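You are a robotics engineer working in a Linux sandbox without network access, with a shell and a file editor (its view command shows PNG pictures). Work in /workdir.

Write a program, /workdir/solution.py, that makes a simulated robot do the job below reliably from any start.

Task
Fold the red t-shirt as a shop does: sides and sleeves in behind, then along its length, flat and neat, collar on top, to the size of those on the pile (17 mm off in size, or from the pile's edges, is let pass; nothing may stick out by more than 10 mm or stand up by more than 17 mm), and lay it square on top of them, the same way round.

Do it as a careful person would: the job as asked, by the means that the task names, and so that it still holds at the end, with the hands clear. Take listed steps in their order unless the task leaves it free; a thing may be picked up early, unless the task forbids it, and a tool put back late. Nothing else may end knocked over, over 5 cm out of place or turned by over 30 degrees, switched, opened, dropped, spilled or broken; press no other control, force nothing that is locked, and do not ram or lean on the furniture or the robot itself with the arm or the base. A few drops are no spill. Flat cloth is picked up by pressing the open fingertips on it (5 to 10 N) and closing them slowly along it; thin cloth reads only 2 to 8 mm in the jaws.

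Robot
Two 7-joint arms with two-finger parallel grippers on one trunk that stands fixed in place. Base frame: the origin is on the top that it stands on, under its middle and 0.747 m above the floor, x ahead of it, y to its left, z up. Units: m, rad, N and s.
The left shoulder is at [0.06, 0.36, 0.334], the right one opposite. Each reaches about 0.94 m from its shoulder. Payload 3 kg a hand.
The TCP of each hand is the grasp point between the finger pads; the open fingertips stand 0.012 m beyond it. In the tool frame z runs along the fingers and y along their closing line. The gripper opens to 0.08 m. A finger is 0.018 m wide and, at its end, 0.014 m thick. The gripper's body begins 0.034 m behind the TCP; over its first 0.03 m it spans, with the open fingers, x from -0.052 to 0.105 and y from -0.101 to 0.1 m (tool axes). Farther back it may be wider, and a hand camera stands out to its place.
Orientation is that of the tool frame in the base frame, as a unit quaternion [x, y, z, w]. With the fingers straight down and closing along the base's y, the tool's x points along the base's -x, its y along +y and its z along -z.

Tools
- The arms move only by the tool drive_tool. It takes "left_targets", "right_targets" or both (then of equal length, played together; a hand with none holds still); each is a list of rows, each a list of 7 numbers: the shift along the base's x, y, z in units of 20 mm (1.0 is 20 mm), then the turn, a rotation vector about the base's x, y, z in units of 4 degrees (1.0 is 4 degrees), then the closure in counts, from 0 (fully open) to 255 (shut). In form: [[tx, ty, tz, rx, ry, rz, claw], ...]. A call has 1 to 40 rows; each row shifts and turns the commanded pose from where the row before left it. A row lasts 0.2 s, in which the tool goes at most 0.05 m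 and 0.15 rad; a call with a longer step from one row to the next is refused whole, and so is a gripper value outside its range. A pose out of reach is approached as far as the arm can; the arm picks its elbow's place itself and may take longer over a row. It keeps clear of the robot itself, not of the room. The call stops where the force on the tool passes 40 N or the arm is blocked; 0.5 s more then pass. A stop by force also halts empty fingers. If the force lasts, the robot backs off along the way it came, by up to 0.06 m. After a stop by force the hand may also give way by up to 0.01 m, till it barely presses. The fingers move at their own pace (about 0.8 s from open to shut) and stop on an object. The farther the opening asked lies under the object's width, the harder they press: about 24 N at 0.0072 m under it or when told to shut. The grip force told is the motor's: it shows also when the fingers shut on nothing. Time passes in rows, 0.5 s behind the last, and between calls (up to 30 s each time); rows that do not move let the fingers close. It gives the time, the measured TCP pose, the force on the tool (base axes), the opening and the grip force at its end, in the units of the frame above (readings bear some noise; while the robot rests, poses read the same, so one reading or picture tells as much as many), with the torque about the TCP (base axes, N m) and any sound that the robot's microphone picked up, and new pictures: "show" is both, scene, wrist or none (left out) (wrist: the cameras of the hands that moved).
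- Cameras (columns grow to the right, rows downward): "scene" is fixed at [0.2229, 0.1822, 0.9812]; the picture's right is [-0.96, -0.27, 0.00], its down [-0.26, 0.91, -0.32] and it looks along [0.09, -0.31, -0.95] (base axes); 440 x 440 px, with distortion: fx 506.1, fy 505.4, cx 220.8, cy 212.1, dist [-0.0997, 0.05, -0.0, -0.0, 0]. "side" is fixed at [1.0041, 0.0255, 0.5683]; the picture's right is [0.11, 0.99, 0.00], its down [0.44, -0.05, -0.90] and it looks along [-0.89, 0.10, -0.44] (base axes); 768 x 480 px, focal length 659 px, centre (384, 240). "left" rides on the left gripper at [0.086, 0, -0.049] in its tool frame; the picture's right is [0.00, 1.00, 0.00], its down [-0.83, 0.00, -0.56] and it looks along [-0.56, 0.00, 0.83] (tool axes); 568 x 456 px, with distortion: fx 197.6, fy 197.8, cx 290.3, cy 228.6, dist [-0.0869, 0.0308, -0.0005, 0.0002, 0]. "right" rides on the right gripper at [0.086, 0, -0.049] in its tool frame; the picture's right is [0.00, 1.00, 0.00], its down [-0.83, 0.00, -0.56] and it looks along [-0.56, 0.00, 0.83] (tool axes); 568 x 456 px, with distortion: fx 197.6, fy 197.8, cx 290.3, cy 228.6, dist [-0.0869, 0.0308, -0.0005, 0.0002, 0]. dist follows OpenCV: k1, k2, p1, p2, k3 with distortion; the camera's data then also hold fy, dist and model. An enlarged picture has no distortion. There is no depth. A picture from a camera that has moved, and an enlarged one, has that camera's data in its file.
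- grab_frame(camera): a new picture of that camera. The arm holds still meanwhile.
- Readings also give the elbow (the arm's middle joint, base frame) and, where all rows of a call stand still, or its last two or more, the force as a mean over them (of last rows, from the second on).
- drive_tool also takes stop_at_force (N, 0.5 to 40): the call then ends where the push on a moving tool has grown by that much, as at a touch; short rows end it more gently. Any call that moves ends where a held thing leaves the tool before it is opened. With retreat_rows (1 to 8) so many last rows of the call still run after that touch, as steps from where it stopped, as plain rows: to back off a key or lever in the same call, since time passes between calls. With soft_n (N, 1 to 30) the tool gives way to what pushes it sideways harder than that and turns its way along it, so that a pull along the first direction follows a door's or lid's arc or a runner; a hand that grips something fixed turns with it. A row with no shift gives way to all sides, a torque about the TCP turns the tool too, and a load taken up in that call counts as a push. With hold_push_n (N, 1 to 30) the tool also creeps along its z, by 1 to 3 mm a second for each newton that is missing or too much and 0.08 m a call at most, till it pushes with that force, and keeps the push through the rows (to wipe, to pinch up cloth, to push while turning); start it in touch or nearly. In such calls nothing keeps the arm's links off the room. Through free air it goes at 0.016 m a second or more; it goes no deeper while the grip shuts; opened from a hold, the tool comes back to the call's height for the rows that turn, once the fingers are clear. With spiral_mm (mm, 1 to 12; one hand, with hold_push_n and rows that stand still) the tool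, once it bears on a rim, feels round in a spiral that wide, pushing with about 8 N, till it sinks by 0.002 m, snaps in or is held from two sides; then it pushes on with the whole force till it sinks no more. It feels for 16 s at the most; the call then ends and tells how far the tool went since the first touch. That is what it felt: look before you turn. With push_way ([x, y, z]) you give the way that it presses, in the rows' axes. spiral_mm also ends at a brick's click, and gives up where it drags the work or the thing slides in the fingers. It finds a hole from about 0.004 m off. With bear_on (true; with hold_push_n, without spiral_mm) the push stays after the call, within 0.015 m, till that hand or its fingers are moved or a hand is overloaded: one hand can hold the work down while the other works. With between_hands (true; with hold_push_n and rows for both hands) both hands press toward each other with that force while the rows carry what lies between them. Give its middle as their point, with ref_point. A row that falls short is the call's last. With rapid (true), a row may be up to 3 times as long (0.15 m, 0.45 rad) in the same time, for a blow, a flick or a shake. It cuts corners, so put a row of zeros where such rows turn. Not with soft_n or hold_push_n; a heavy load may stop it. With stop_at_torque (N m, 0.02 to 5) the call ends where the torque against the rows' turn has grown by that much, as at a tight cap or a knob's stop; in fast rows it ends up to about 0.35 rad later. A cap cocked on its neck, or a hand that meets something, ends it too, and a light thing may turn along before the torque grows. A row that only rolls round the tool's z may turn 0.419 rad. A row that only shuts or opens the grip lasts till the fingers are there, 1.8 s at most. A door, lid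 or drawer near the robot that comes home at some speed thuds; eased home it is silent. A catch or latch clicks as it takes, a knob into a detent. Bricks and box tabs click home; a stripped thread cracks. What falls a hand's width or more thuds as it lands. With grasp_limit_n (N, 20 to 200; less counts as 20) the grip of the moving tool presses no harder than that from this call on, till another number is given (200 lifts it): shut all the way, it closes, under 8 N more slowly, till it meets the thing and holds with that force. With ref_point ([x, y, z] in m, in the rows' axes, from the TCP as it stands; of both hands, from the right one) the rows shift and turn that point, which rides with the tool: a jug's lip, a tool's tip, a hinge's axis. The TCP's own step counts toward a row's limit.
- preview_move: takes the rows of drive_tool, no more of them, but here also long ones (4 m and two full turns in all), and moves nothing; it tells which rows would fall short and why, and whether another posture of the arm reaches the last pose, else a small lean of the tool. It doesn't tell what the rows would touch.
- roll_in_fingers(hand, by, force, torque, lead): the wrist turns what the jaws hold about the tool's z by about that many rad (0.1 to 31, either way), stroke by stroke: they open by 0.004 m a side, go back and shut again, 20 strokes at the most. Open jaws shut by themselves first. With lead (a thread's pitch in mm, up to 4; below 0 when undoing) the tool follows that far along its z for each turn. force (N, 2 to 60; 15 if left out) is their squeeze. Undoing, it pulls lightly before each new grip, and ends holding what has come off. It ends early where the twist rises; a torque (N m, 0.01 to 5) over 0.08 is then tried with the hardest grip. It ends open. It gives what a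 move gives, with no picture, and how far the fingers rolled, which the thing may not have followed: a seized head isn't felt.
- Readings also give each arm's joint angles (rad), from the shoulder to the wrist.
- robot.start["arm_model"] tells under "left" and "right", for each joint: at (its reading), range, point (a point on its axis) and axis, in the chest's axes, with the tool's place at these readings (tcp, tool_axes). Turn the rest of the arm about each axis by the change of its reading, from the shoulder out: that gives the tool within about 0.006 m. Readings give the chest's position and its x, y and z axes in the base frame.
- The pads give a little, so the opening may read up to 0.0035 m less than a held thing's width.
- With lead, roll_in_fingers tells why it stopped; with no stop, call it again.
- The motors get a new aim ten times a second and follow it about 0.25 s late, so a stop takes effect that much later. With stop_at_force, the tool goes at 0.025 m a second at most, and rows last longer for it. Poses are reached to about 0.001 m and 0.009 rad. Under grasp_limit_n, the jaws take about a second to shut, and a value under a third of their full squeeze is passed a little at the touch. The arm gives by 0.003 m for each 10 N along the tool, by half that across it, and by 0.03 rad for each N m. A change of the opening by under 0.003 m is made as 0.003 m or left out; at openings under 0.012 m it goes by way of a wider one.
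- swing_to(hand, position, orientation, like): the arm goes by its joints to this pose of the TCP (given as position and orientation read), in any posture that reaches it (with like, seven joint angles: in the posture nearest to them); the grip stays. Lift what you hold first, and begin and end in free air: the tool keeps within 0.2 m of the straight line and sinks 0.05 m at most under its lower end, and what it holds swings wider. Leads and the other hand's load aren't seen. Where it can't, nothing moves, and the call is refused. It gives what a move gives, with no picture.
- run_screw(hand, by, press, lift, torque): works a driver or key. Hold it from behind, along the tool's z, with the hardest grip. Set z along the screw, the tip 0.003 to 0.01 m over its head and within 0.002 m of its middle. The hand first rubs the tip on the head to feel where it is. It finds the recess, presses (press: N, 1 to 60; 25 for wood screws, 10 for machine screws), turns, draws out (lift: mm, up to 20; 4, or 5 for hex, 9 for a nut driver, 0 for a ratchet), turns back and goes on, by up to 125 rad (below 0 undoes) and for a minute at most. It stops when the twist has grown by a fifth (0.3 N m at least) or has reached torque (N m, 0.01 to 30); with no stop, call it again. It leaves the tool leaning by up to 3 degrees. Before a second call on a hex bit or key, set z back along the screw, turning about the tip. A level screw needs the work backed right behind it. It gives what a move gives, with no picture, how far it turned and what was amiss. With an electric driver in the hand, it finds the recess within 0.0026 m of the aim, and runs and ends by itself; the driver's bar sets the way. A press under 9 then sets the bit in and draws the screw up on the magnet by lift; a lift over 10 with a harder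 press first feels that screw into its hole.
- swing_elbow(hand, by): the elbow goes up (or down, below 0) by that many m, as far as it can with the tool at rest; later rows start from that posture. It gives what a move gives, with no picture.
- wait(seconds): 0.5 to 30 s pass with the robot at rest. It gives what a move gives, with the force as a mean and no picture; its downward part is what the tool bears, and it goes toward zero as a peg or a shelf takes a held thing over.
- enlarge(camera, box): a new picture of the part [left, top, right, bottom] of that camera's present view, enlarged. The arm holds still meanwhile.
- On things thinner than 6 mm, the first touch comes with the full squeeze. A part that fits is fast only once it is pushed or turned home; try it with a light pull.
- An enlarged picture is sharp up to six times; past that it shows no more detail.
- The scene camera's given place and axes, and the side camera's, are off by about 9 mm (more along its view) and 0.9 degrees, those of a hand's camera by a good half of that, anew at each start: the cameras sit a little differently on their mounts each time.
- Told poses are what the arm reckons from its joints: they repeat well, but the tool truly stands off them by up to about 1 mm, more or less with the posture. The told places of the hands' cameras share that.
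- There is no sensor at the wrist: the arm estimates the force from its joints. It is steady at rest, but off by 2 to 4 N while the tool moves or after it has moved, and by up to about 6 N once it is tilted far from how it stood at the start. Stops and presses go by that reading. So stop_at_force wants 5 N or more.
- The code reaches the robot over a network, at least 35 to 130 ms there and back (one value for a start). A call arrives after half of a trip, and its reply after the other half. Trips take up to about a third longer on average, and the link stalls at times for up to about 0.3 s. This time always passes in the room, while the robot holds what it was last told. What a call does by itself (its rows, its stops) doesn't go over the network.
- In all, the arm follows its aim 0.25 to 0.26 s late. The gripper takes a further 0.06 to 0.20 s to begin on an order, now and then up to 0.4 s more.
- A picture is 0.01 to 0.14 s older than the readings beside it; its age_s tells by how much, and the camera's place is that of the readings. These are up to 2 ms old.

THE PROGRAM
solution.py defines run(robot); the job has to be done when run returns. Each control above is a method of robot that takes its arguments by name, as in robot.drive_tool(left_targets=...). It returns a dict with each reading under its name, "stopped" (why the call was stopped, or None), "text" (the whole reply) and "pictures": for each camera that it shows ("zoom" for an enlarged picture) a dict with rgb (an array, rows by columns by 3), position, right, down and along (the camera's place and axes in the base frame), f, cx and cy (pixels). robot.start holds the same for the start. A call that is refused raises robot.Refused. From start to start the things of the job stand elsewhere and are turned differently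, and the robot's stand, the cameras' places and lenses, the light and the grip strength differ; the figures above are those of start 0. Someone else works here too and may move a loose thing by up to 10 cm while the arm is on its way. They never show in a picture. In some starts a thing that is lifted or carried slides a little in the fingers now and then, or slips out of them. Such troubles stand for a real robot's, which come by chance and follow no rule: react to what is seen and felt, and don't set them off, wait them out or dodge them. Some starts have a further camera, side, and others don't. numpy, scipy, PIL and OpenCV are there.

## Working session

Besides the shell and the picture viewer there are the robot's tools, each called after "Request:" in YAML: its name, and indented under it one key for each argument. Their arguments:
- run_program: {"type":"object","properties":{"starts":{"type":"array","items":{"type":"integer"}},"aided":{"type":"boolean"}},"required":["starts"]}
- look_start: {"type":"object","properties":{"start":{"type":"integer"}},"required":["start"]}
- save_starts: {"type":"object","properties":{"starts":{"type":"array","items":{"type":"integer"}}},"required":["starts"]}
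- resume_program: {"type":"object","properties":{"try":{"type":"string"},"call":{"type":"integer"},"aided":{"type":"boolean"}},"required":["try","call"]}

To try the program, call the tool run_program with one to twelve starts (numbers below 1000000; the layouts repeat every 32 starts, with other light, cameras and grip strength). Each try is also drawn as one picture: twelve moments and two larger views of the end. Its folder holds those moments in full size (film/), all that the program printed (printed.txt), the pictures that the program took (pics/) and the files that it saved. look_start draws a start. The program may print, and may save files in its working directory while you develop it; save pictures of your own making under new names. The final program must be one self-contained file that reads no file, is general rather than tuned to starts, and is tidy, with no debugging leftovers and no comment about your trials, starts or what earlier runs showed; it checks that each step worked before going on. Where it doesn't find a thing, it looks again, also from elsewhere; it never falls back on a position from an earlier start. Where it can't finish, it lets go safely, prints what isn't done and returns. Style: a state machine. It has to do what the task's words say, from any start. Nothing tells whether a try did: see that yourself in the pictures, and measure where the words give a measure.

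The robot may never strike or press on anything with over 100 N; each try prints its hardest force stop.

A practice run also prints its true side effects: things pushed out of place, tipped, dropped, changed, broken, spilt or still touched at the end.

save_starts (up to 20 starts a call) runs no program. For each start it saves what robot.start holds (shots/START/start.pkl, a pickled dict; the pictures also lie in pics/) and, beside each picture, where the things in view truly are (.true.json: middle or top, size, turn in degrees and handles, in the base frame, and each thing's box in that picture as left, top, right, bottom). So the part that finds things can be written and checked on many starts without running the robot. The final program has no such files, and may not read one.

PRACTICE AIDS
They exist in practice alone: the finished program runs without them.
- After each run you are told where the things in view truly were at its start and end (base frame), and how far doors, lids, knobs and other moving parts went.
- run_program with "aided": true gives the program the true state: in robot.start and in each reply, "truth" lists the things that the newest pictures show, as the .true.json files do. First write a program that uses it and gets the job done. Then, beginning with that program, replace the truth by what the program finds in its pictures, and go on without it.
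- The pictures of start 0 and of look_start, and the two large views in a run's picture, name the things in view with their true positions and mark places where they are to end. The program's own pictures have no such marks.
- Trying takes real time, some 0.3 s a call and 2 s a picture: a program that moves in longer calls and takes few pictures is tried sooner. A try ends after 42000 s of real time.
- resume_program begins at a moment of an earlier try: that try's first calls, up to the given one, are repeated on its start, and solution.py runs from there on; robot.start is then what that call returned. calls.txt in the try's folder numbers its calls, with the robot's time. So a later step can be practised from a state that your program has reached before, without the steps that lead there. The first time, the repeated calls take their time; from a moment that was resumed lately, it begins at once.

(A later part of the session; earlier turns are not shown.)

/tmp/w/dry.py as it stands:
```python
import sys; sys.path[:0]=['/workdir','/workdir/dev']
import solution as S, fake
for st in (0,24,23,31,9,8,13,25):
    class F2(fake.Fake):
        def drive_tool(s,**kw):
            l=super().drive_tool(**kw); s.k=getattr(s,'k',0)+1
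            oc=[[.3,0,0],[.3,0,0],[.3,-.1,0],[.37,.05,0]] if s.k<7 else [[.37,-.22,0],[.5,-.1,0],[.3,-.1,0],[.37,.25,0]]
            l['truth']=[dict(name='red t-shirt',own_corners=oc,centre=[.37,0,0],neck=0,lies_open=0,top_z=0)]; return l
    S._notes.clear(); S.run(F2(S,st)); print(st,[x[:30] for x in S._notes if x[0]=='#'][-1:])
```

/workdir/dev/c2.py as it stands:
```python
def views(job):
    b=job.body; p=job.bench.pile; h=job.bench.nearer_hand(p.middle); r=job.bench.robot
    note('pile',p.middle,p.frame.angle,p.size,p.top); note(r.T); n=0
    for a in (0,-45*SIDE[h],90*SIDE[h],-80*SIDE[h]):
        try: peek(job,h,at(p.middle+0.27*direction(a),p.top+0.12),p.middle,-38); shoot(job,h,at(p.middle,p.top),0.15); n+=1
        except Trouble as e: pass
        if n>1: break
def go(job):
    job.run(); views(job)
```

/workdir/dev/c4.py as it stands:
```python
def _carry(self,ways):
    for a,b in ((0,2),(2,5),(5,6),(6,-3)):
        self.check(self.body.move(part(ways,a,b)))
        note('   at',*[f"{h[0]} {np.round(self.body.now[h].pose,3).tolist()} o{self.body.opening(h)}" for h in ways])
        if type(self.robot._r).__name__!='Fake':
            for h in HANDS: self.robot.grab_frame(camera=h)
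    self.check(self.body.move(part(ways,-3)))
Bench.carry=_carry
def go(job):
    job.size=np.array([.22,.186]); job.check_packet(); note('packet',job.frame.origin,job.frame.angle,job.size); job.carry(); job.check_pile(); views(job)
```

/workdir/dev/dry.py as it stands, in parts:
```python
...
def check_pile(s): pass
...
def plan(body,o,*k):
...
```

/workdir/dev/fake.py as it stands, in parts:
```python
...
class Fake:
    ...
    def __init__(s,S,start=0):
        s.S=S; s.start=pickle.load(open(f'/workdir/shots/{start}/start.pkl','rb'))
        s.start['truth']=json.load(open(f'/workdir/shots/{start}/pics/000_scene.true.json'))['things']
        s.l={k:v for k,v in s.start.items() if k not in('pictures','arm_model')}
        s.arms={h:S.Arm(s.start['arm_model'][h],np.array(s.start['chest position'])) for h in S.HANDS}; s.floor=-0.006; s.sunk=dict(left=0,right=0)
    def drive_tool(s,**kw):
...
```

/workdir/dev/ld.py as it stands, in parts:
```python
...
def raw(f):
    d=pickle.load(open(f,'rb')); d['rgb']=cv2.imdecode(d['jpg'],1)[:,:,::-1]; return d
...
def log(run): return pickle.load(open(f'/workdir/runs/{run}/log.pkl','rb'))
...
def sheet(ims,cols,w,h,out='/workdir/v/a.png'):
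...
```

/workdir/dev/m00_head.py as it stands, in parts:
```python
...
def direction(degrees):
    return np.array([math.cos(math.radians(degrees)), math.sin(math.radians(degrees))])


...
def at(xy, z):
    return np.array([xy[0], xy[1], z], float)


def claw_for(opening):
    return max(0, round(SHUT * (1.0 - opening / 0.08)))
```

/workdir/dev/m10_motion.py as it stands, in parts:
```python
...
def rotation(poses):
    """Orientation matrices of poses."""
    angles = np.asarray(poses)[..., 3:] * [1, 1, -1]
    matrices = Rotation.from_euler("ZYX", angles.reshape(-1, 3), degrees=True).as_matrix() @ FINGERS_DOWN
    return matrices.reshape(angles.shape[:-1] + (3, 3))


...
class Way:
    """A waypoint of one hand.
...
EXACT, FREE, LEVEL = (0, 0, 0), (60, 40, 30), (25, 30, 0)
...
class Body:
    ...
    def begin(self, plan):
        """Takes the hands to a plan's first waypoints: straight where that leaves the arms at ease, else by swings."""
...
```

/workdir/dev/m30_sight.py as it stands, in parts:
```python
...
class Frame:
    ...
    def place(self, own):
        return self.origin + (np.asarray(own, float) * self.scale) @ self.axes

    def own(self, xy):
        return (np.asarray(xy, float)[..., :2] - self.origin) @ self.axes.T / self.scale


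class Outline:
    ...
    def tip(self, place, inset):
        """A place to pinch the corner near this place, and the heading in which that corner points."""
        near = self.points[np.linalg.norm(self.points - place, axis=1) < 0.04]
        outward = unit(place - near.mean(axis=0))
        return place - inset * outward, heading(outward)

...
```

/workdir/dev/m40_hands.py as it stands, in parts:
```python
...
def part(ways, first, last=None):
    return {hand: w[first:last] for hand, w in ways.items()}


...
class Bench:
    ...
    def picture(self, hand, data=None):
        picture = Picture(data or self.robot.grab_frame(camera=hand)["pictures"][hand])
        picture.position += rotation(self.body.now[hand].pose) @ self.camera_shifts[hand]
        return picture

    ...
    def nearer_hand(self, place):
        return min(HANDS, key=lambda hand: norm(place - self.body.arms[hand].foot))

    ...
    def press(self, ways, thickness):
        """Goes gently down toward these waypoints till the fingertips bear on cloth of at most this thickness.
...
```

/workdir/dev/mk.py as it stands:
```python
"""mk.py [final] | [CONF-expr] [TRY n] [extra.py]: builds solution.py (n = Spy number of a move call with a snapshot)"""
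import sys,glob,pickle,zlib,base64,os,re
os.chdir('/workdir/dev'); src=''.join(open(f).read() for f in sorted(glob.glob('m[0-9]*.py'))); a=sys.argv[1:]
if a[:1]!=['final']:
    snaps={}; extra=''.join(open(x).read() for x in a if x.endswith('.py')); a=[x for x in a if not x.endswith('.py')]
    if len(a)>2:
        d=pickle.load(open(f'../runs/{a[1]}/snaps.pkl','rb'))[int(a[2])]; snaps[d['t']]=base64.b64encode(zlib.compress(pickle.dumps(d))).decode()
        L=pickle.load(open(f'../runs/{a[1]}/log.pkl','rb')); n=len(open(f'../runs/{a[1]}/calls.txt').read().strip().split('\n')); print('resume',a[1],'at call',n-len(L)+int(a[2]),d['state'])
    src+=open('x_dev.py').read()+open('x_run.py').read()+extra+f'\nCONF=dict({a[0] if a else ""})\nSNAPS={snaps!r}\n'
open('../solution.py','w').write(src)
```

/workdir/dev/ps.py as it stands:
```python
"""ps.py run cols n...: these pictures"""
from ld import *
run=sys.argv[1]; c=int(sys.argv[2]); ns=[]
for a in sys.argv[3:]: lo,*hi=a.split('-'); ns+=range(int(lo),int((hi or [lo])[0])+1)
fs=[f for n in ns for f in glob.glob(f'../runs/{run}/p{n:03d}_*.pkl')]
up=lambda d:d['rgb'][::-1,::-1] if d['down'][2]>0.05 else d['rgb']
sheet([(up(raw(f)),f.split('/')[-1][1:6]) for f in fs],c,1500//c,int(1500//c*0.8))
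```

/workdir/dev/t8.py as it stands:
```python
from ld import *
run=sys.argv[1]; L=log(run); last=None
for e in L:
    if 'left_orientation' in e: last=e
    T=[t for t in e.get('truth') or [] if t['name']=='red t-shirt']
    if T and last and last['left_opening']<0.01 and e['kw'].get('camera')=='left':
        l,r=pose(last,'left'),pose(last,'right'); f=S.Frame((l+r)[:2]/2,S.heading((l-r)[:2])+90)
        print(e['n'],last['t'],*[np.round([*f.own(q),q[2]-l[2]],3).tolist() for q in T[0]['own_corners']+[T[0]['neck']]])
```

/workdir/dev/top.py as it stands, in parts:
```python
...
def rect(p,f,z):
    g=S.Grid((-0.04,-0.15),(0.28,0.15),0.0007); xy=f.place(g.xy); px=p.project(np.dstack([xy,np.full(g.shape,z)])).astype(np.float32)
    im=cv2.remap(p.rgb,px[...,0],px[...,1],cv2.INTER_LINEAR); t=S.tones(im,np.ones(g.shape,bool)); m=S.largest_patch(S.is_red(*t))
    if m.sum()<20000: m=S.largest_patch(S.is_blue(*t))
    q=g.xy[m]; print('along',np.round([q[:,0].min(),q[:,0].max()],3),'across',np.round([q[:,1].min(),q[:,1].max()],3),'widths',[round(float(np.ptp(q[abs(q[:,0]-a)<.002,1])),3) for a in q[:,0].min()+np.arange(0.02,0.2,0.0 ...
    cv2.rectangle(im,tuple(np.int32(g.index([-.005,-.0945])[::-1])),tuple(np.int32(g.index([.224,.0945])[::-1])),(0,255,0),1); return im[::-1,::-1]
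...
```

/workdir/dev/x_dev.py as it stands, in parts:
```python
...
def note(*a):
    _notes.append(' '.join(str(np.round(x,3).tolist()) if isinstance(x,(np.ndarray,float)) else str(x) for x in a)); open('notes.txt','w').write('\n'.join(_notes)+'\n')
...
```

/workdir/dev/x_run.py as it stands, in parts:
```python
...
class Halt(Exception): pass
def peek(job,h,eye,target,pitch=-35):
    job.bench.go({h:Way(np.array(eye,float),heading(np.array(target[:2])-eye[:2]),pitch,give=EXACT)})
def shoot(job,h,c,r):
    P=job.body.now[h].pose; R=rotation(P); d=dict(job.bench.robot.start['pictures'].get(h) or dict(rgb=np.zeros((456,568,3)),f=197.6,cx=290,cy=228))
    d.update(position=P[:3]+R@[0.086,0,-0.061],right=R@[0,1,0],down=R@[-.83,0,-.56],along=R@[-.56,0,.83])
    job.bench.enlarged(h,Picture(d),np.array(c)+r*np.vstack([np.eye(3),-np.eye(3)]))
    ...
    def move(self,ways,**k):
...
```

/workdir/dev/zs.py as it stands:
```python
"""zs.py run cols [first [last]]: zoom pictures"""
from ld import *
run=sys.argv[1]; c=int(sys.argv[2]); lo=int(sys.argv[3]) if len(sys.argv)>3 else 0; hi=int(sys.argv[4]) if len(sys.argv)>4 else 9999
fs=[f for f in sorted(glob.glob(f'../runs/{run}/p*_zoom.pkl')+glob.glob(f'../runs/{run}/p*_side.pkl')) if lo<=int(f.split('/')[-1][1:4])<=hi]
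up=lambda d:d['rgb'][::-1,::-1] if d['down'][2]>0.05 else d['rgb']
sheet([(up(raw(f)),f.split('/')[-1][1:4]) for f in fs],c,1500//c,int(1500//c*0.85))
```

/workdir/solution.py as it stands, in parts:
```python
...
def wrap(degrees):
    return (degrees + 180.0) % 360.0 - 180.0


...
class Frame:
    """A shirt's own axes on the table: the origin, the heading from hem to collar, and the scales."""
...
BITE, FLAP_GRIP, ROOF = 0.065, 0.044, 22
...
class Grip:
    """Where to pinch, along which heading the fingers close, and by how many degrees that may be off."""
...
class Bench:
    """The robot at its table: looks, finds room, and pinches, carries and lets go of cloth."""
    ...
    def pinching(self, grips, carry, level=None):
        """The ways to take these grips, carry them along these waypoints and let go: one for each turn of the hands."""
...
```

```bash
cd /workdir/dev; cut -c1-220 ../runs/044_start54/notes.txt | tail -n +5; python3 t8.py 044_start54; python3 top.py 044_start54:33:l:0.072; cp ../v/a.png /tmp/w/t.png; python3 -c "
from ld import *
sheet([cv2.imread('/tmp/w/t.png')[:,:,::-1]]+[raw(glob.glob(f'../runs/044_start54/p{n:03d}_*')[0])['rgb'][::-1,::-1] for n in (18,27,28,35,37)],3,450,360)"
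```

```text
   plan 2 of 4 cost 24.3 s 1.7 l [0.357, 0.064][-153, -21]->[0.367, 0.523, 0.07][-111, -18, 3] r [0.262, 0.018][33, -11]->[0.325, 0.426, 0.07][70, -19, -6]
   press l z0.0087 y0.0027 F[-0.3, 0.0, 7.5] r z0.0081 y0.0021 F[-1.2, -2.0, 6.6]
   shut 0.009 0.009
   at l [0.334, 0.111, 0.261, -152.135, -23.471, -0.547] o0.0088 r [0.239, 0.066, 0.261, 29.801, -18.328, 1.644] o0.0088
   at l [0.214, 0.588, 0.231, -109.769, -22.705, -1.559] o0.0082 r [0.173, 0.492, 0.231, 65.662, -19.323, -51.385] o0.0085
   at l [0.301, 0.551, 0.143, -110.359, -22.25, 4.201] o0.0085 r [0.26, 0.454, 0.143, 68.637, -20.126, -26.517] o0.0082
   at l [0.367, 0.523, 0.07, -110.858, -18.453, 2.96] o0.0085 r [0.325, 0.426, 0.07, 70.466, -19.349, -6.113] o0.0082
#29 (m29) check_pile t 286.5 w 385 open 0.28 top 0.092
pile [0.29, 0.499] 156.705 [0.219, 0.177] 0.056
{'name': 'red t-shirt', 'centre': [0.297, 0.499, 0.067], 'corners': [[0.236, 0.626, 0.056], [0.163, 0.456, 0.058], [0.339, 0.373, 0.079], [0.409, 0.552, 0.079]], 'top_z': 0.092, 'own_corners': [[0.191, 0.515, 0.065], [0.
END t 300.1 w 394
18 274.3 [0.026, 0.018, -0.159] [0.018, -0.05, -0.165] [-0.011, 0.01, -0.076] [0.011, -0.035, -0.053] [0.012, -0.001, -0.146]
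21 280.4 [0.042, 0.034, -0.157] [0.021, -0.051, -0.166] [-0.002, 0.009, -0.079] [0.015, -0.029, -0.06] [0.022, 0.013, -0.138]
24 282.4 [0.115, 0.015, -0.093] [0.117, -0.048, -0.087] [0.025, 0.01, -0.076] [0.029, -0.031, -0.058] [0.087, 0.008, -0.083]
27 284.2 [0.157, 0.028, -0.006] [0.164, -0.045, -0.006] [0.073, 0.009, -0.012] [0.065, -0.031, -0.003] [0.14, 0.008, -0.01]
along [0.014 0.217] across [-0.107  0.102] widths [0.197, 0.191, 0.196, 0.2, 0.202, 0.2, 0.198, 0.181]
```

View /workdir/v/a.png

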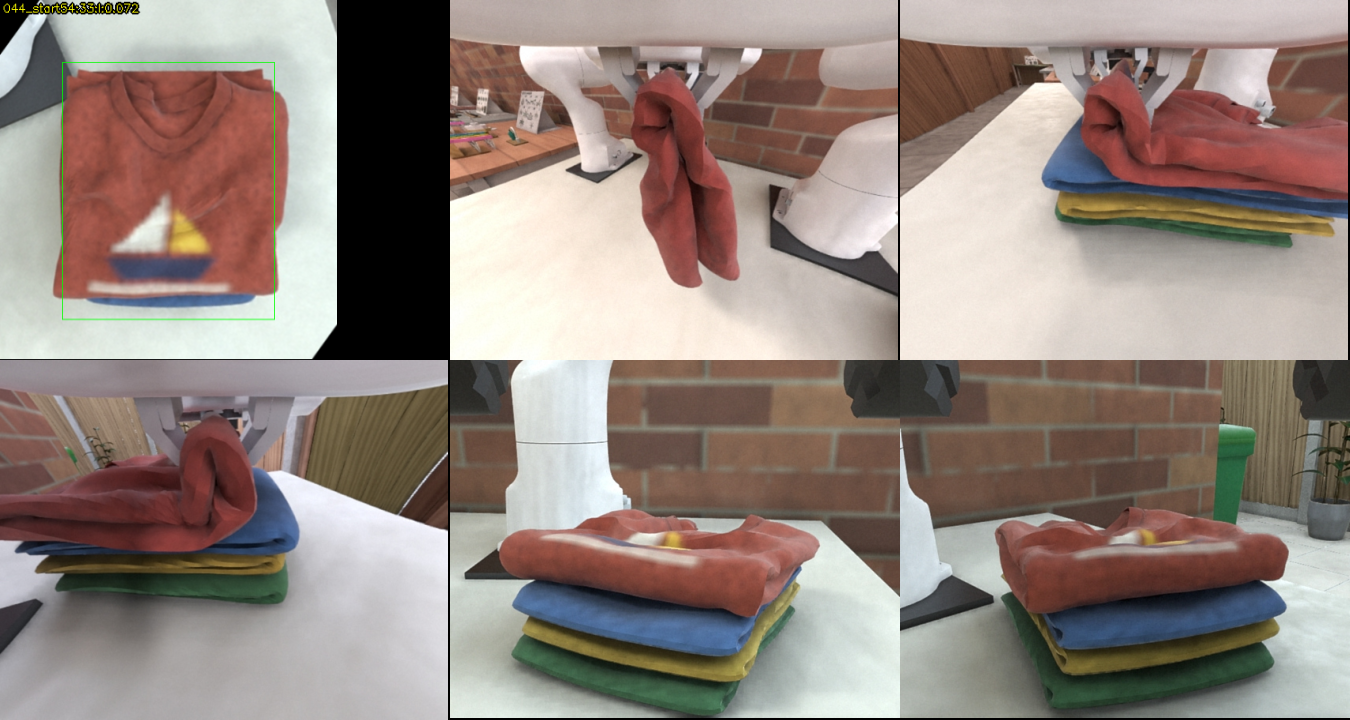

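```bash
cd /workdir/dev; cat > c6.py <<'E'
def level(job,angles):
    p=job.bench.pile; h=job.bench.nearer_hand(p.middle)
    for a in angles:
        try:
            e=at(p.middle+0.27*direction(p.frame.angle+a),p.top+0.04)
            R=rotation(np.r_[0,0,0,p.frame.angle+a+180,-52,0]); peek(job,h,e-R@[0.086,0,-0.061],p.middle,-52); shoot(job,h,at(p.middle,p.top),0.15); note('top',job.bench.robot.T['top_z'])
        except Trouble as e: note('nopeek',a,e)
def go(job):
    B=job.bench; b=job.body; p=B.pile; h='left'; level(job,(180,100))
    for al,ac in ((0.03,0.04),(0.03,-0.04)):
        xy=p.frame.place([al,ac]); P=b.plan([{h:[Way(at(xy,p.top+0.1),p.frame.angle+k,give=EXACT,claw=claw_for(0.065)),Way(at(xy,p.top+0.04)),Way(at(xy,p.top-0.01),speed=0.02),Way(rows=5),Way(at(xy,p.top+0.1))]} for k in(-180,0)])
        b.begin(P); b.move(part(P.ways,0,2)); b.move(part(P.ways,2,3),stop_at_force=15); b.move({h:[Way(rows=5),P.ways[h][-1]]}); B.picture(h); note('top',B.robot.T['top_z'],B.robot.T['corners'])
    level(job,(180,100))
E
python3 mk.py "go=go" 044_start54 29 c6.py; python3 dry.py 22 | cut -c1-200
```

```text
resume 044_start54 at call 190 check_pile
FAILED NoWay('not enough reach for the left arm near [0.35 0.43 0.16]')
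   noplan 1 not enough reach for the left arm near [0.25 0.33 0.13]
nopeek 100 not enough reach for the left arm near [0.25 0.33 0.13]
   noplan 2 not enough reach for the left arm near [0.35 0.43 0.16]
```

```bash
cd /workdir/dev; sed -i 's/(180,100)/(180,215)/g; s/p.frame.angle+k,give=EXACT/wrap(p.frame.angle+k),give=(10,20,0)/; s/R=rotation(np.r_\[0,0,0,p.frame.angle+a+180/R=rotation(np.r_[0,0,0,p.frame.angle+a+180/' c6.py; python3 mk.py "go=go" 044_start54 29 c6.py; python3 dry.py 22 | cut -c1-200
```

```text
resume 044_start54 at call 190 check_pile
   plan 0 of 2 cost 0.3 s 0.0 l [0.348, 0.43][-23, 19]->[0.348, 0.43, 0.046][-23, 19, 0]
   plan 0 of 2 cost 0.3 s 0.0 l [0.379, 0.504][-23, 7]->[0.379, 0.504, 0.046][-23, 7, 0]
```

Request:
resume_program:
  try: "044_start54"
  call: 190
  aided: true

```text
start 54: the program crashed; ended at 292 s after 4 calls; force stops 0; side effects: none; picture: runs/045_start54/film.png
truly, at the start (base frame, m): red t-shirt middle [0.226, 0.037, 0.014], its own corners (two of the hem, then the upper outer ends) [[0.281, 0.049, -0.005], [0.221, 0.032, -0.006], [0.207, 0.105, -0.006], [0.245, -0.084, -0.006]], the middle of its top edge [0.174, 0.013, -0.006], 22% lying open; folded blue t-shirt middle [0.293, 0.499, 0.044], turned 67.0 degrees; folded yellow t-shirt middle [0.286, 0.506, 0.023], turned 68.0 degrees; folded green t-shirt middle [0.289, 0.497, 0.003], turned 65.0 degrees
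truly, at the end (base frame, m): red t-shirt middle [0.297, 0.499, 0.067], its own corners (two of the hem, then the upper outer ends) [[0.191, 0.515, 0.065], [0.214, 0.585, 0.064], [0.274, 0.497, 0.059], [0.297, 0.531, 0.066]], the middle of its top edge [0.214, 0.527, 0.06], 28% lying open; folded blue t-shirt middle [0.293, 0.499, 0.044], turned 67.0 degrees; folded yellow t-shirt middle [0.286, 0.506, 0.023], turned 68.0 degrees; folded green t-shirt middle [0.289, 0.497, 0.003], turned 65.0 degrees
Traceback (most recent call last):
  File "solution.py", line 1770, in run
    try: CONF.get('go',Job.run)(job)
         ~~~~~~~~~~~~~~~~~~~~~~^^^^^
  File "solution.py", line 1785, in go
    xy=p.frame.place([al,ac]); P=b.plan([{h:[Way(at(xy,p.top+0.1),wrap(p.frame.angle+k),give=(10,20,0),claw=claw_for(0.065)),Way(at(xy,p.top+0.04)),Way(at(xy,p.top-0.01),speed=0.02),Way(rows=5),Way(at(xy,p.top+0.1))]} for k in(-180,0)])
                                 ~~~~~~^^^^^^^^^^^^^^^^^^^^^^^^^^^^^^^^^^^^^^^^^^^^^^^^^^^^^^^^^^^^^^^^^^^^^^^^^^^^^^^^^^^^^^^^^^^^^^^^^^^^^^^^^^^^^^^^^^^^^^^^^^^^^^^^^^^^^^^^^^^^^^^^^^^^^^^^^^^^^^^^^^^^^^^^^^^^^^^^^^^^^^^^^^^^^^^^^^^^^
  File "solution.py", line 1745, in plan
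    try: P=plan0(self,options,*enough)
           ~~~~~^^^^^^^^^^^^^^^^^^^^^^
  File "solution.py", line 418, in plan
    raise why
  File "solution.py", line 407, in plan
    start = self.foresee({h: w[:1] for h, w in settled.items()}, start)
  File "solution.py", line 392, in foresee
    stances = self.rows(ways, start)
  File "solution.py", line 379, in rows
    raise NoWay(f"not enough {kind} for the {hand} arm near {np.round(place, 2)}")
<run_path>.NoWay: not enough room for the other arm near [0.35 0.43 0.16]
```

```bash
cd /workdir/dev; sed -i "s/h='left'; level/h='left'; B.rest(); level/" c6.py; python3 mk.py "go=go" 044_start54 29 c6.py
```

```text
resume 044_start54 at call 190 check_pile
```

Request:
resume_program:
  try: "044_start54"
  call: 190
  aided: true

```text
start 54: the program ran to its end; ended at 323 s after 19 calls; force stops 0; side effects: none; picture: runs/046_start54/film.png
truly, at the start (base frame, m): red t-shirt middle [0.226, 0.037, 0.014], its own corners (two of the hem, then the upper outer ends) [[0.281, 0.049, -0.005], [0.221, 0.032, -0.006], [0.207, 0.105, -0.006], [0.245, -0.084, -0.006]], the middle of its top edge [0.174, 0.013, -0.006], 22% lying open; folded blue t-shirt middle [0.293, 0.499, 0.044], turned 67.0 degrees; folded yellow t-shirt middle [0.286, 0.506, 0.023], turned 68.0 degrees; folded green t-shirt middle [0.289, 0.497, 0.003], turned 65.0 degrees
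truly, at the end (base frame, m): red t-shirt middle [0.298, 0.499, 0.066], its own corners (two of the hem, then the upper outer ends) [[0.191, 0.515, 0.065], [0.214, 0.585, 0.064], [0.274, 0.497, 0.059], [0.297, 0.531, 0.066]], the middle of its top edge [0.214, 0.527, 0.06], 29% lying open; folded blue t-shirt middle [0.293, 0.499, 0.044], turned 66.0 degrees; folded yellow t-shirt middle [0.286, 0.506, 0.023], turned 68.0 degrees; folded green t-shirt middle [0.289, 0.497, 0.003], turned 65.0 degrees
```

```bash
cd /workdir/dev; cut -c1-200 ../runs/046_start54/notes.txt; python3 zs.py 046_start54 2
```

```text
top 0.092
top 0.092
   plan 0 of 2 cost 0.3 s 0.0 l [0.348, 0.43][-23, 19]->[0.348, 0.43, 0.046][-23, 19, 0]
   touch l [0.3481, 0.4301, 0.0647] F[1.8, -0.2, 5.8]
top 0.089 [[0.237, 0.626, 0.056], [0.163, 0.456, 0.057], [0.343, 0.371, 0.068], [0.411, 0.549, 0.079]]
   plan 0 of 2 cost 0.3 s 0.0 l [0.379, 0.504][-23, 7]->[0.379, 0.504, 0.046][-23, 7, 0]
   touch l [0.3804, 0.5044, 0.0631] F[-0.5, -0.2, 5.7]
top 0.085 [[0.237, 0.626, 0.056], [0.163, 0.456, 0.058], [0.348, 0.373, 0.069], [0.412, 0.547, 0.071]]
top 0.085
top 0.085
END t 323.1 w 92
```

View /workdir/v/a.png

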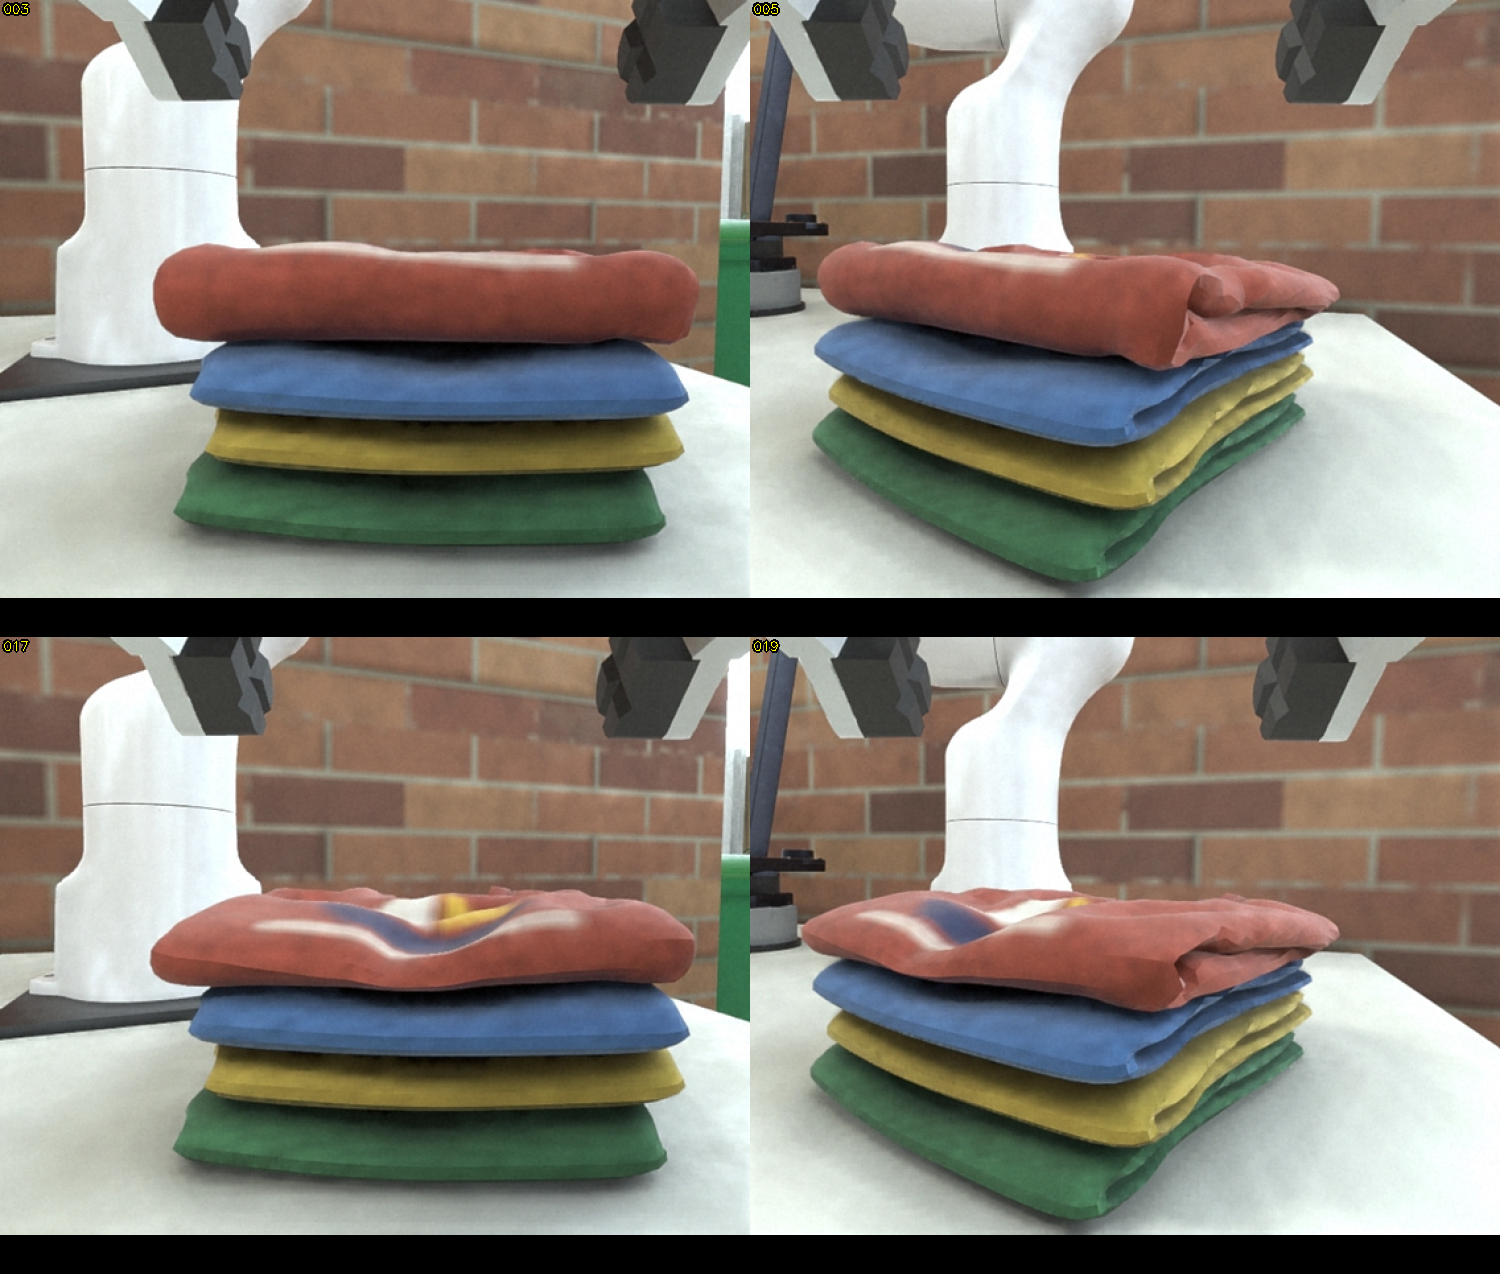

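```bash
cd /workdir/dev; cat > c7.py <<'E'
def laying1(self,frame,width,level,goal,top):
    turn=wrap(goal.angle-frame.angle); BITE=0.07; hang=top+0.24-BITE; h='left'
    halfway=Frame((frame.place([0.06,0])+goal.place([0.235,0]))/2,frame.angle+turn/2); halfway.origin[0]=max(halfway.origin[0],0.3)
    steps=[(frame,0.06,level+0.1,0,15),(frame,0.1,hang+0.03,0,25),(halfway,0,hang+0.04,turn/2,30),(goal,0.225,hang+0.03,turn/2,35),(goal,0.215,hang,0,35),(goal,0.12,hang-0.088,0,30),(goal,BITE-0.022,top+0.014,0,12)]
    return self.pinching({h:Grip(frame.place([BITE/2-0.005,0]),frame.angle,3,BITE+0.01)},{h:[Way(at(s.place([a,0]),z),give=(0,10,r),spin=sp,speed=0.15,rows=3) for s,a,z,sp,r in steps]},level)
Bench.laying=laying1
E
python3 mk.py "go=go,state='check_packet'" 039_start54 7 c2.py c4.py c7.py; sed -i 's/job.size); job.carry()/job.size); job.bench.stand_aside("right"); job.carry()/' ../solution.py; D=1 python3 dry.py 22 | cut -c1-250; grep "  at" /tmp/w/notes.txt | cut -c1-200
```

```text
resume 039_start54 at call 161 check_packet
   plan 0 of 2 cost 6.0 s 0.1 l [0.308, 0.044][26, -2]->[0.347, 0.474, 0.07][67, 0, -14]

   at l [0.278, 0.107, 0.256, 26.411, 0.194, -10.673] o0.003
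   at l [0.193, 0.54, 0.226, 67.44, 3.477, -44.076] o0.003
   at l [0.281, 0.503, 0.138, 67.44, 2.572, -29.346] o0.003
   at l [0.347, 0.474, 0.07, 67.44, -0.067, -13.936] o0.003
```

Request:
resume_program:
  try: "039_start54"
  call: 161
  aided: true

```text
start 54: the program ran to its end; ended at 292 s after 36 calls; force stops 0; side effects: none; picture: runs/047_start54/film.png
truly, at the start (base frame, m): red t-shirt middle [0.226, 0.037, 0.014], its own corners (two of the hem, then the upper outer ends) [[0.281, 0.049, -0.005], [0.221, 0.032, -0.006], [0.207, 0.105, -0.006], [0.245, -0.084, -0.006]], the middle of its top edge [0.174, 0.013, -0.006], 22% lying open; folded blue t-shirt middle [0.293, 0.499, 0.044], turned 67.0 degrees; folded yellow t-shirt middle [0.286, 0.506, 0.023], turned 68.0 degrees; folded green t-shirt middle [0.289, 0.497, 0.003], turned 65.0 degrees
truly, at the end (base frame, m): red t-shirt middle [0.303, 0.497, 0.072], its own corners (two of the hem, then the upper outer ends) [[0.197, 0.512, 0.072], [0.215, 0.547, 0.07], [0.291, 0.481, 0.073], [0.321, 0.527, 0.068]], the middle of its top edge [0.216, 0.543, 0.096], 24% lying open; folded blue t-shirt middle [0.293, 0.499, 0.044], turned 67.0 degrees; folded yellow t-shirt middle [0.286, 0.506, 0.023], turned 68.0 degrees; folded green t-shirt middle [0.289, 0.497, 0.003], turned 65.0 degrees
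```

```bash
cd /workdir/dev; cut -c1-200 ../runs/047_start54/notes.txt | tail -n +4; ls ../runs/047_start54/ | grep "^p0" | tr '\n' ' '; python3 ps.py 047_start54 4 14-60
```

```text
#7 (m7) carry t 246.4 w 6 open 0.29 top 0.034
   plan 0 of 2 cost 6.1 s 0.1 l [0.308, 0.043][27, -2]->[0.347, 0.474, 0.07][67, 0, -14]
   press l z0.0077 y0.0016 F[-0.2, -0.3, 5.4]
   shut 0.008
   at l [0.278, 0.106, 0.256, 26.586, 0.144, -10.79] o0.0082
   at l [0.193, 0.54, 0.226, 67.478, 3.294, -44.174] o0.0082
   at l [0.281, 0.503, 0.138, 67.478, 2.279, -29.422] o0.0082
   at l [0.347, 0.474, 0.07, 67.478, -0.341, -14.061] o0.0082
#28 (m28) check_pile t 279.0 w 276 open 0.24 top 0.102
pile [0.29, 0.499] 156.705 [0.219, 0.177] 0.056
{'name': 'red t-shirt', 'centre': [0.303, 0.497, 0.072], 'corners': [[0.251, 0.615, 0.056], [0.178, 0.472, 0.062], [0.336, 0.388, 0.068], [0.414, 0.534, 0.065]], 'top_z': 0.102, 'own_corners': [[0.197
END t 291.9 w 286
p003_left.pkl p004_right.pkl p005_zoom.pkl p006_zoom.pkl p009_left.pkl p017_left.pkl p018_right.pkl p020_left.pkl p021_right.pkl p023_left.pkl p024_right.pkl p026_left.pkl p027_right.pkl p031_left.pkl p032_zoom.pkl p034_zoom.pkl p036_zoom.pkl 
```

View /workdir/v/a.png

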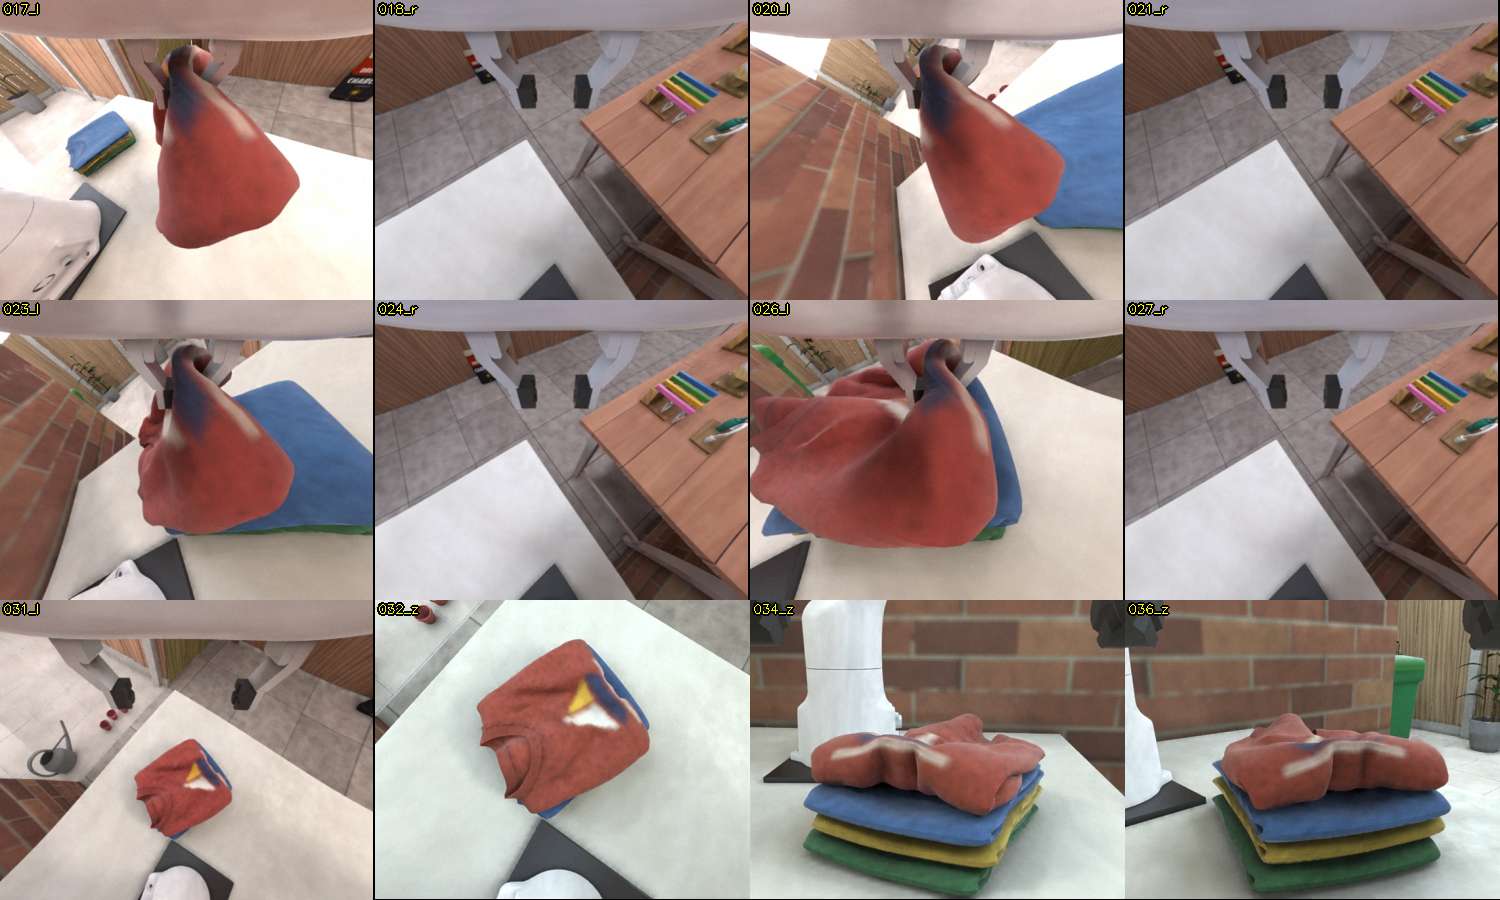

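```bash
cd /workdir/dev; cat > c8.py <<'E'
def smooth(job,h,al,ac,turn,a,b_,z=0.014):
    B=job.bench; b=job.body; p=B.pile; xy=p.frame.place([al,ac])
    P=b.plan([{h:[Way(at(xy,p.top+0.08),wrap(p.frame.angle+turn+k),give=(5,25,0),claw=claw_for(a)),Way(at(xy,p.top+0.03)),Way(at(xy,p.top),claw=claw_for(a)),Way(rows=5),Way(at(xy,p.top+0.08))]} for k in(-180,0)])
    b.begin(P); tip=B.press({h:P.ways[h][2]},0.012)[h]; note('   z',tip[2]-p.top,b.last[h+'_ft_force'])
    b.move({h:[Way(tip,claw=claw_for(o)) for o in np.linspace(a,b_,8 if a!=b_ else 2)]+[P.ways[h][-1]]}); B.picture(h); T=B.robot.T; note('top',T['top_z'],np.round(p.frame.own(T['corners']),3),T['neck'])
def go(job):
    B=job.bench; h='left'
    for al in (0.15,0.1,0.04): smooth(job,h,al,0,0,0.015,0.065)
    job.check_pile(); views(job)
E
python3 mk.py "go=go" 047_start54 28 c2.py c8.py; sed -i 's/s.floor=-0.006/s.floor=float(__import__("os").environ.get("Z",-0.006))/' fake.py; Z=0.062 python3 dry.py 22 | cut -c1-200
```

```text
resume 047_start54 at call 189 check_pile
   plan 0 of 2 cost 14.5 s 0.0 l [0.253, 0.515][-16, 33]->[0.253, 0.515, 0.056][-16, 33, 0]
   plan 0 of 2 cost 2.1 s 0.0 l [0.299, 0.495][-22, 30]->[0.299, 0.495, 0.056][-22, 30, 0]
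   plan 0 of 2 cost 0.2 s 0.0 l [0.354, 0.471][-23, 14]->[0.354, 0.471, 0.056][-23, 14, 0]
```

Request:
resume_program:
  try: "047_start54"
  call: 189
  aided: true

```text
start 54: the program ran to its end; ended at 321 s after 30 calls; force stops 0; side effects: none; picture: runs/048_start54/film.png
truly, at the start (base frame, m): red t-shirt middle [0.226, 0.037, 0.014], its own corners (two of the hem, then the upper outer ends) [[0.281, 0.049, -0.005], [0.221, 0.032, -0.006], [0.207, 0.105, -0.006], [0.245, -0.084, -0.006]], the middle of its top edge [0.174, 0.013, -0.006], 22% lying open; folded blue t-shirt middle [0.293, 0.499, 0.044], turned 67.0 degrees; folded yellow t-shirt middle [0.286, 0.506, 0.023], turned 68.0 degrees; folded green t-shirt middle [0.289, 0.497, 0.003], turned 65.0 degrees
truly, at the end (base frame, m): red t-shirt middle [0.302, 0.497, 0.069], its own corners (two of the hem, then the upper outer ends) [[0.2, 0.511, 0.063], [0.216, 0.547, 0.067], [0.29, 0.482, 0.069], [0.316, 0.529, 0.068]], the middle of its top edge [0.212, 0.537, 0.089], 26% lying open; folded blue t-shirt middle [0.293, 0.499, 0.044], turned 66.0 degrees; folded yellow t-shirt middle [0.286, 0.506, 0.023], turned 68.0 degrees; folded green t-shirt middle [0.289, 0.497, 0.003], turned 65.0 degrees
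```

```bash
cd /workdir/dev; cut -c1-200 ../runs/048_start54/notes.txt | grep -v plan; cat > fin.py <<'E'
"""fin.py run...: last three zooms, first rectified"""
from top import *
ims=[]
for run in sys.argv[1:]:
    L=log(run); z=[e for e in L if e['call']=='enlarge'][-3:]; p,b=P(run,z[0]['n'],z[0]['kw']['camera']); T=[t for e in L for t in e.get('truth') or [] if t['name']=='red t-shirt'][-1]
    ims+=[(rect(p,b['pile'].frame,b['pile'].top+0.016),f"{run} top {T['top_z']-b['pile'].top:.3f}")]+[raw(f"../runs/{run}/p{e['n']:03d}_zoom.pkl")['rgb'][::-1,::-1] for e in z[1:]]
sheet(ims,3,450,360)
E
python3 fin.py 047_start54 048_start54
```

```text
   z 0.012 [0.1, -1.5, 5.8]
top 0.102 [[0.19, -0.099], [0.2, 0.076], [0.026, 0.088], [0.01, -0.082]] [0.213, 0.537, 0.089]
   z 0.012 [-1.6, -1.0, 7.4]
top 0.102 [[0.19, -0.098], [0.2, 0.078], [0.026, 0.088], [0.009, -0.082]] [0.212, 0.536, 0.089]
   z 0.007 [-0.1, -1.2, 7.5]
top 0.095 [[0.19, -0.099], [0.2, 0.077], [0.023, 0.087], [0.007, -0.085]] [0.212, 0.537, 0.089]
#22 (m21) check_pile t 306.6 w 229 open 0.26 top 0.095
pile [0.29, 0.499] 156.705 [0.219, 0.177] 0.056
{'name': 'red t-shirt', 'centre': [0.302, 0.497, 0.069], 'corners': [[0.255, 0.621, 0.056], [0.177, 0.463, 0.063], [0.335, 0.384, 0.065], [0.418, 0.536, 0.064]], 'top_z': 0.095, 'own_corners': [[0.2, 
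END t 321.0 w 240
along [0.012 0.22 ] across [-0.095  0.096] widths [0.185, 0.19, 0.191, 0.188, 0.181, 0.172, 0.166, 0.104]
along [0.01  0.215] across [-0.099  0.101] widths [0.192, 0.198, 0.2, 0.197, 0.191, 0.185, 0.181, 0.119]
```

View /workdir/v/a.png

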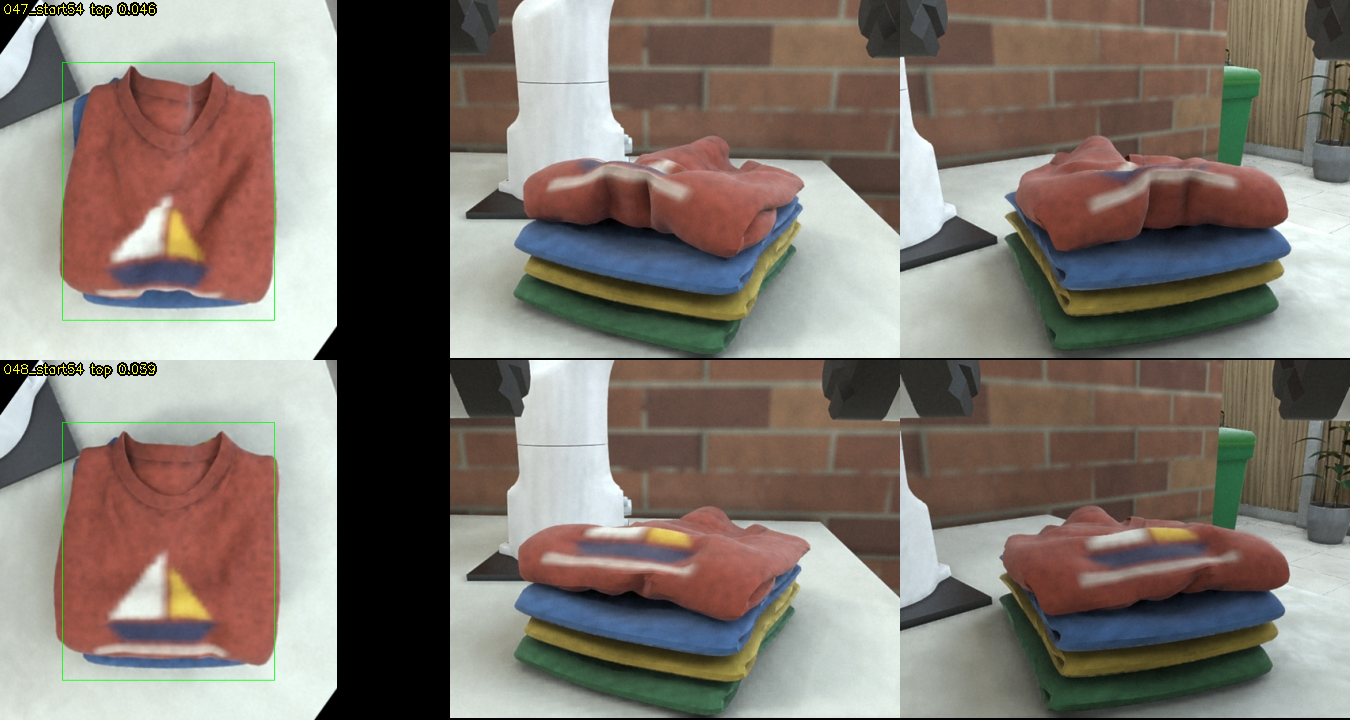

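```bash
cd /workdir/dev; sed -i 's/    for al in (0.15,0.1,0.04): smooth(job,h,al,0,0,0.015,0.065)/    for a in ((0.175,0,0,0.015,0.075),(0.03,0.045,0,0.04,0.04),(0.03,-0.045,0,0.04,0.04),(0.14,-0.04,0,0.04,0.04),(0.13,0.035,0,0.04,0.04)):\n        try: smooth(job,h,*a)\n        except NoWay: pass/' c8.py; python3 mk.py "go=go" 048_start54 21 c2.py c8.py; Z=0.062 python3 dry.py 22 | cut -c1-200
```

```text
resume 048_start54 at call 210 check_pile
   plan 0 of 2 cost 29.6 s 0.0 l [0.23, 0.524][-12, 34]->[0.23, 0.524, 0.056][-12, 34, 0]
   plan 0 of 2 cost 0.2 s 0.0 l [0.346, 0.426][-23, 22]->[0.346, 0.426, 0.056][-23, 22, 0]
   plan 0 of 2 cost 0.1 s 0.0 l [0.381, 0.508][-23, 7]->[0.381, 0.508, 0.056][-23, 7, 0]
   plan 0 of 2 cost 3.6 s 0.0 l [0.278, 0.547][-22, 28]->[0.278, 0.547, 0.056][-22, 28, 0]
   plan 0 of 2 cost 17.6 s 0.0 l [0.258, 0.474][-16, 34]->[0.258, 0.474, 0.056][-16, 34, 0]
```

Request:
resume_program:
  try: "048_start54"
  call: 210
  aided: true

```text
start 54: the program ran to its end; ended at 361 s after 49 calls; force stops 0; side effects: none; picture: runs/049_start54/film.png
truly, at the start (base frame, m): red t-shirt middle [0.226, 0.037, 0.014], its own corners (two of the hem, then the upper outer ends) [[0.281, 0.049, -0.005], [0.221, 0.032, -0.006], [0.207, 0.105, -0.006], [0.245, -0.084, -0.006]], the middle of its top edge [0.174, 0.013, -0.006], 22% lying open; folded blue t-shirt middle [0.293, 0.499, 0.044], turned 67.0 degrees; folded yellow t-shirt middle [0.286, 0.506, 0.023], turned 68.0 degrees; folded green t-shirt middle [0.289, 0.497, 0.003], turned 65.0 degrees
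truly, at the end (base frame, m): red t-shirt middle [0.302, 0.496, 0.068], its own corners (two of the hem, then the upper outer ends) [[0.196, 0.504, 0.062], [0.216, 0.546, 0.065], [0.288, 0.481, 0.069], [0.315, 0.53, 0.068]], the middle of its top edge [0.21, 0.536, 0.081], 26% lying open; folded blue t-shirt middle [0.293, 0.499, 0.044], turned 67.0 degrees; folded yellow t-shirt middle [0.286, 0.506, 0.023], turned 68.0 degrees; folded green t-shirt middle [0.289, 0.497, 0.003], turned 65.0 degrees
```

```bash
cd /workdir/dev; cut -c1-200 ../runs/049_start54/notes.txt | grep -v plan; python3 fin.py 049_start54
```

```text
   z 0.01 [-0.1, -1.7, 7.5]
top 0.094 [[0.191, -0.098], [0.199, 0.085], [0.026, 0.091], [0.007, -0.085]] [0.211, 0.534, 0.081]
   z 0.006 [-1.8, -1.6, 7.1]
top 0.092 [[0.191, -0.098], [0.198, 0.084], [0.017, 0.089], [0.007, -0.085]] [0.211, 0.534, 0.081]
   z 0.006 [0.3, -1.0, 5.5]
top 0.092 [[0.19, -0.099], [0.198, 0.083], [0.017, 0.09], [0.008, -0.088]] [0.211, 0.534, 0.081]
   z 0.009 [-1.4, -2.3, 5.9]
top 0.091 [[0.192, -0.098], [0.198, 0.082], [0.017, 0.089], [0.007, -0.086]] [0.21, 0.535, 0.08]
   z 0.01 [-1.9, -2.1, 8.8]
top 0.091 [[0.192, -0.098], [0.199, 0.081], [0.018, 0.09], [0.007, -0.086]] [0.21, 0.536, 0.081]
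#41 (m40) check_pile t 347.4 w 328 open 0.26 top 0.091
pile [0.29, 0.499] 156.705 [0.219, 0.177] 0.056
{'name': 'red t-shirt', 'centre': [0.302, 0.496, 0.068], 'corners': [[0.253, 0.621, 0.057], [0.176, 0.459, 0.063], [0.339, 0.379, 0.063], [0.419, 0.537, 0.064]], 'top_z': 0.091, 'own_corners': [[0.196
END t 361.1 w 338
along [0.008 0.216] across [-0.099  0.102] widths [0.19, 0.197, 0.201, 0.198, 0.195, 0.189, 0.185, 0.132]
```

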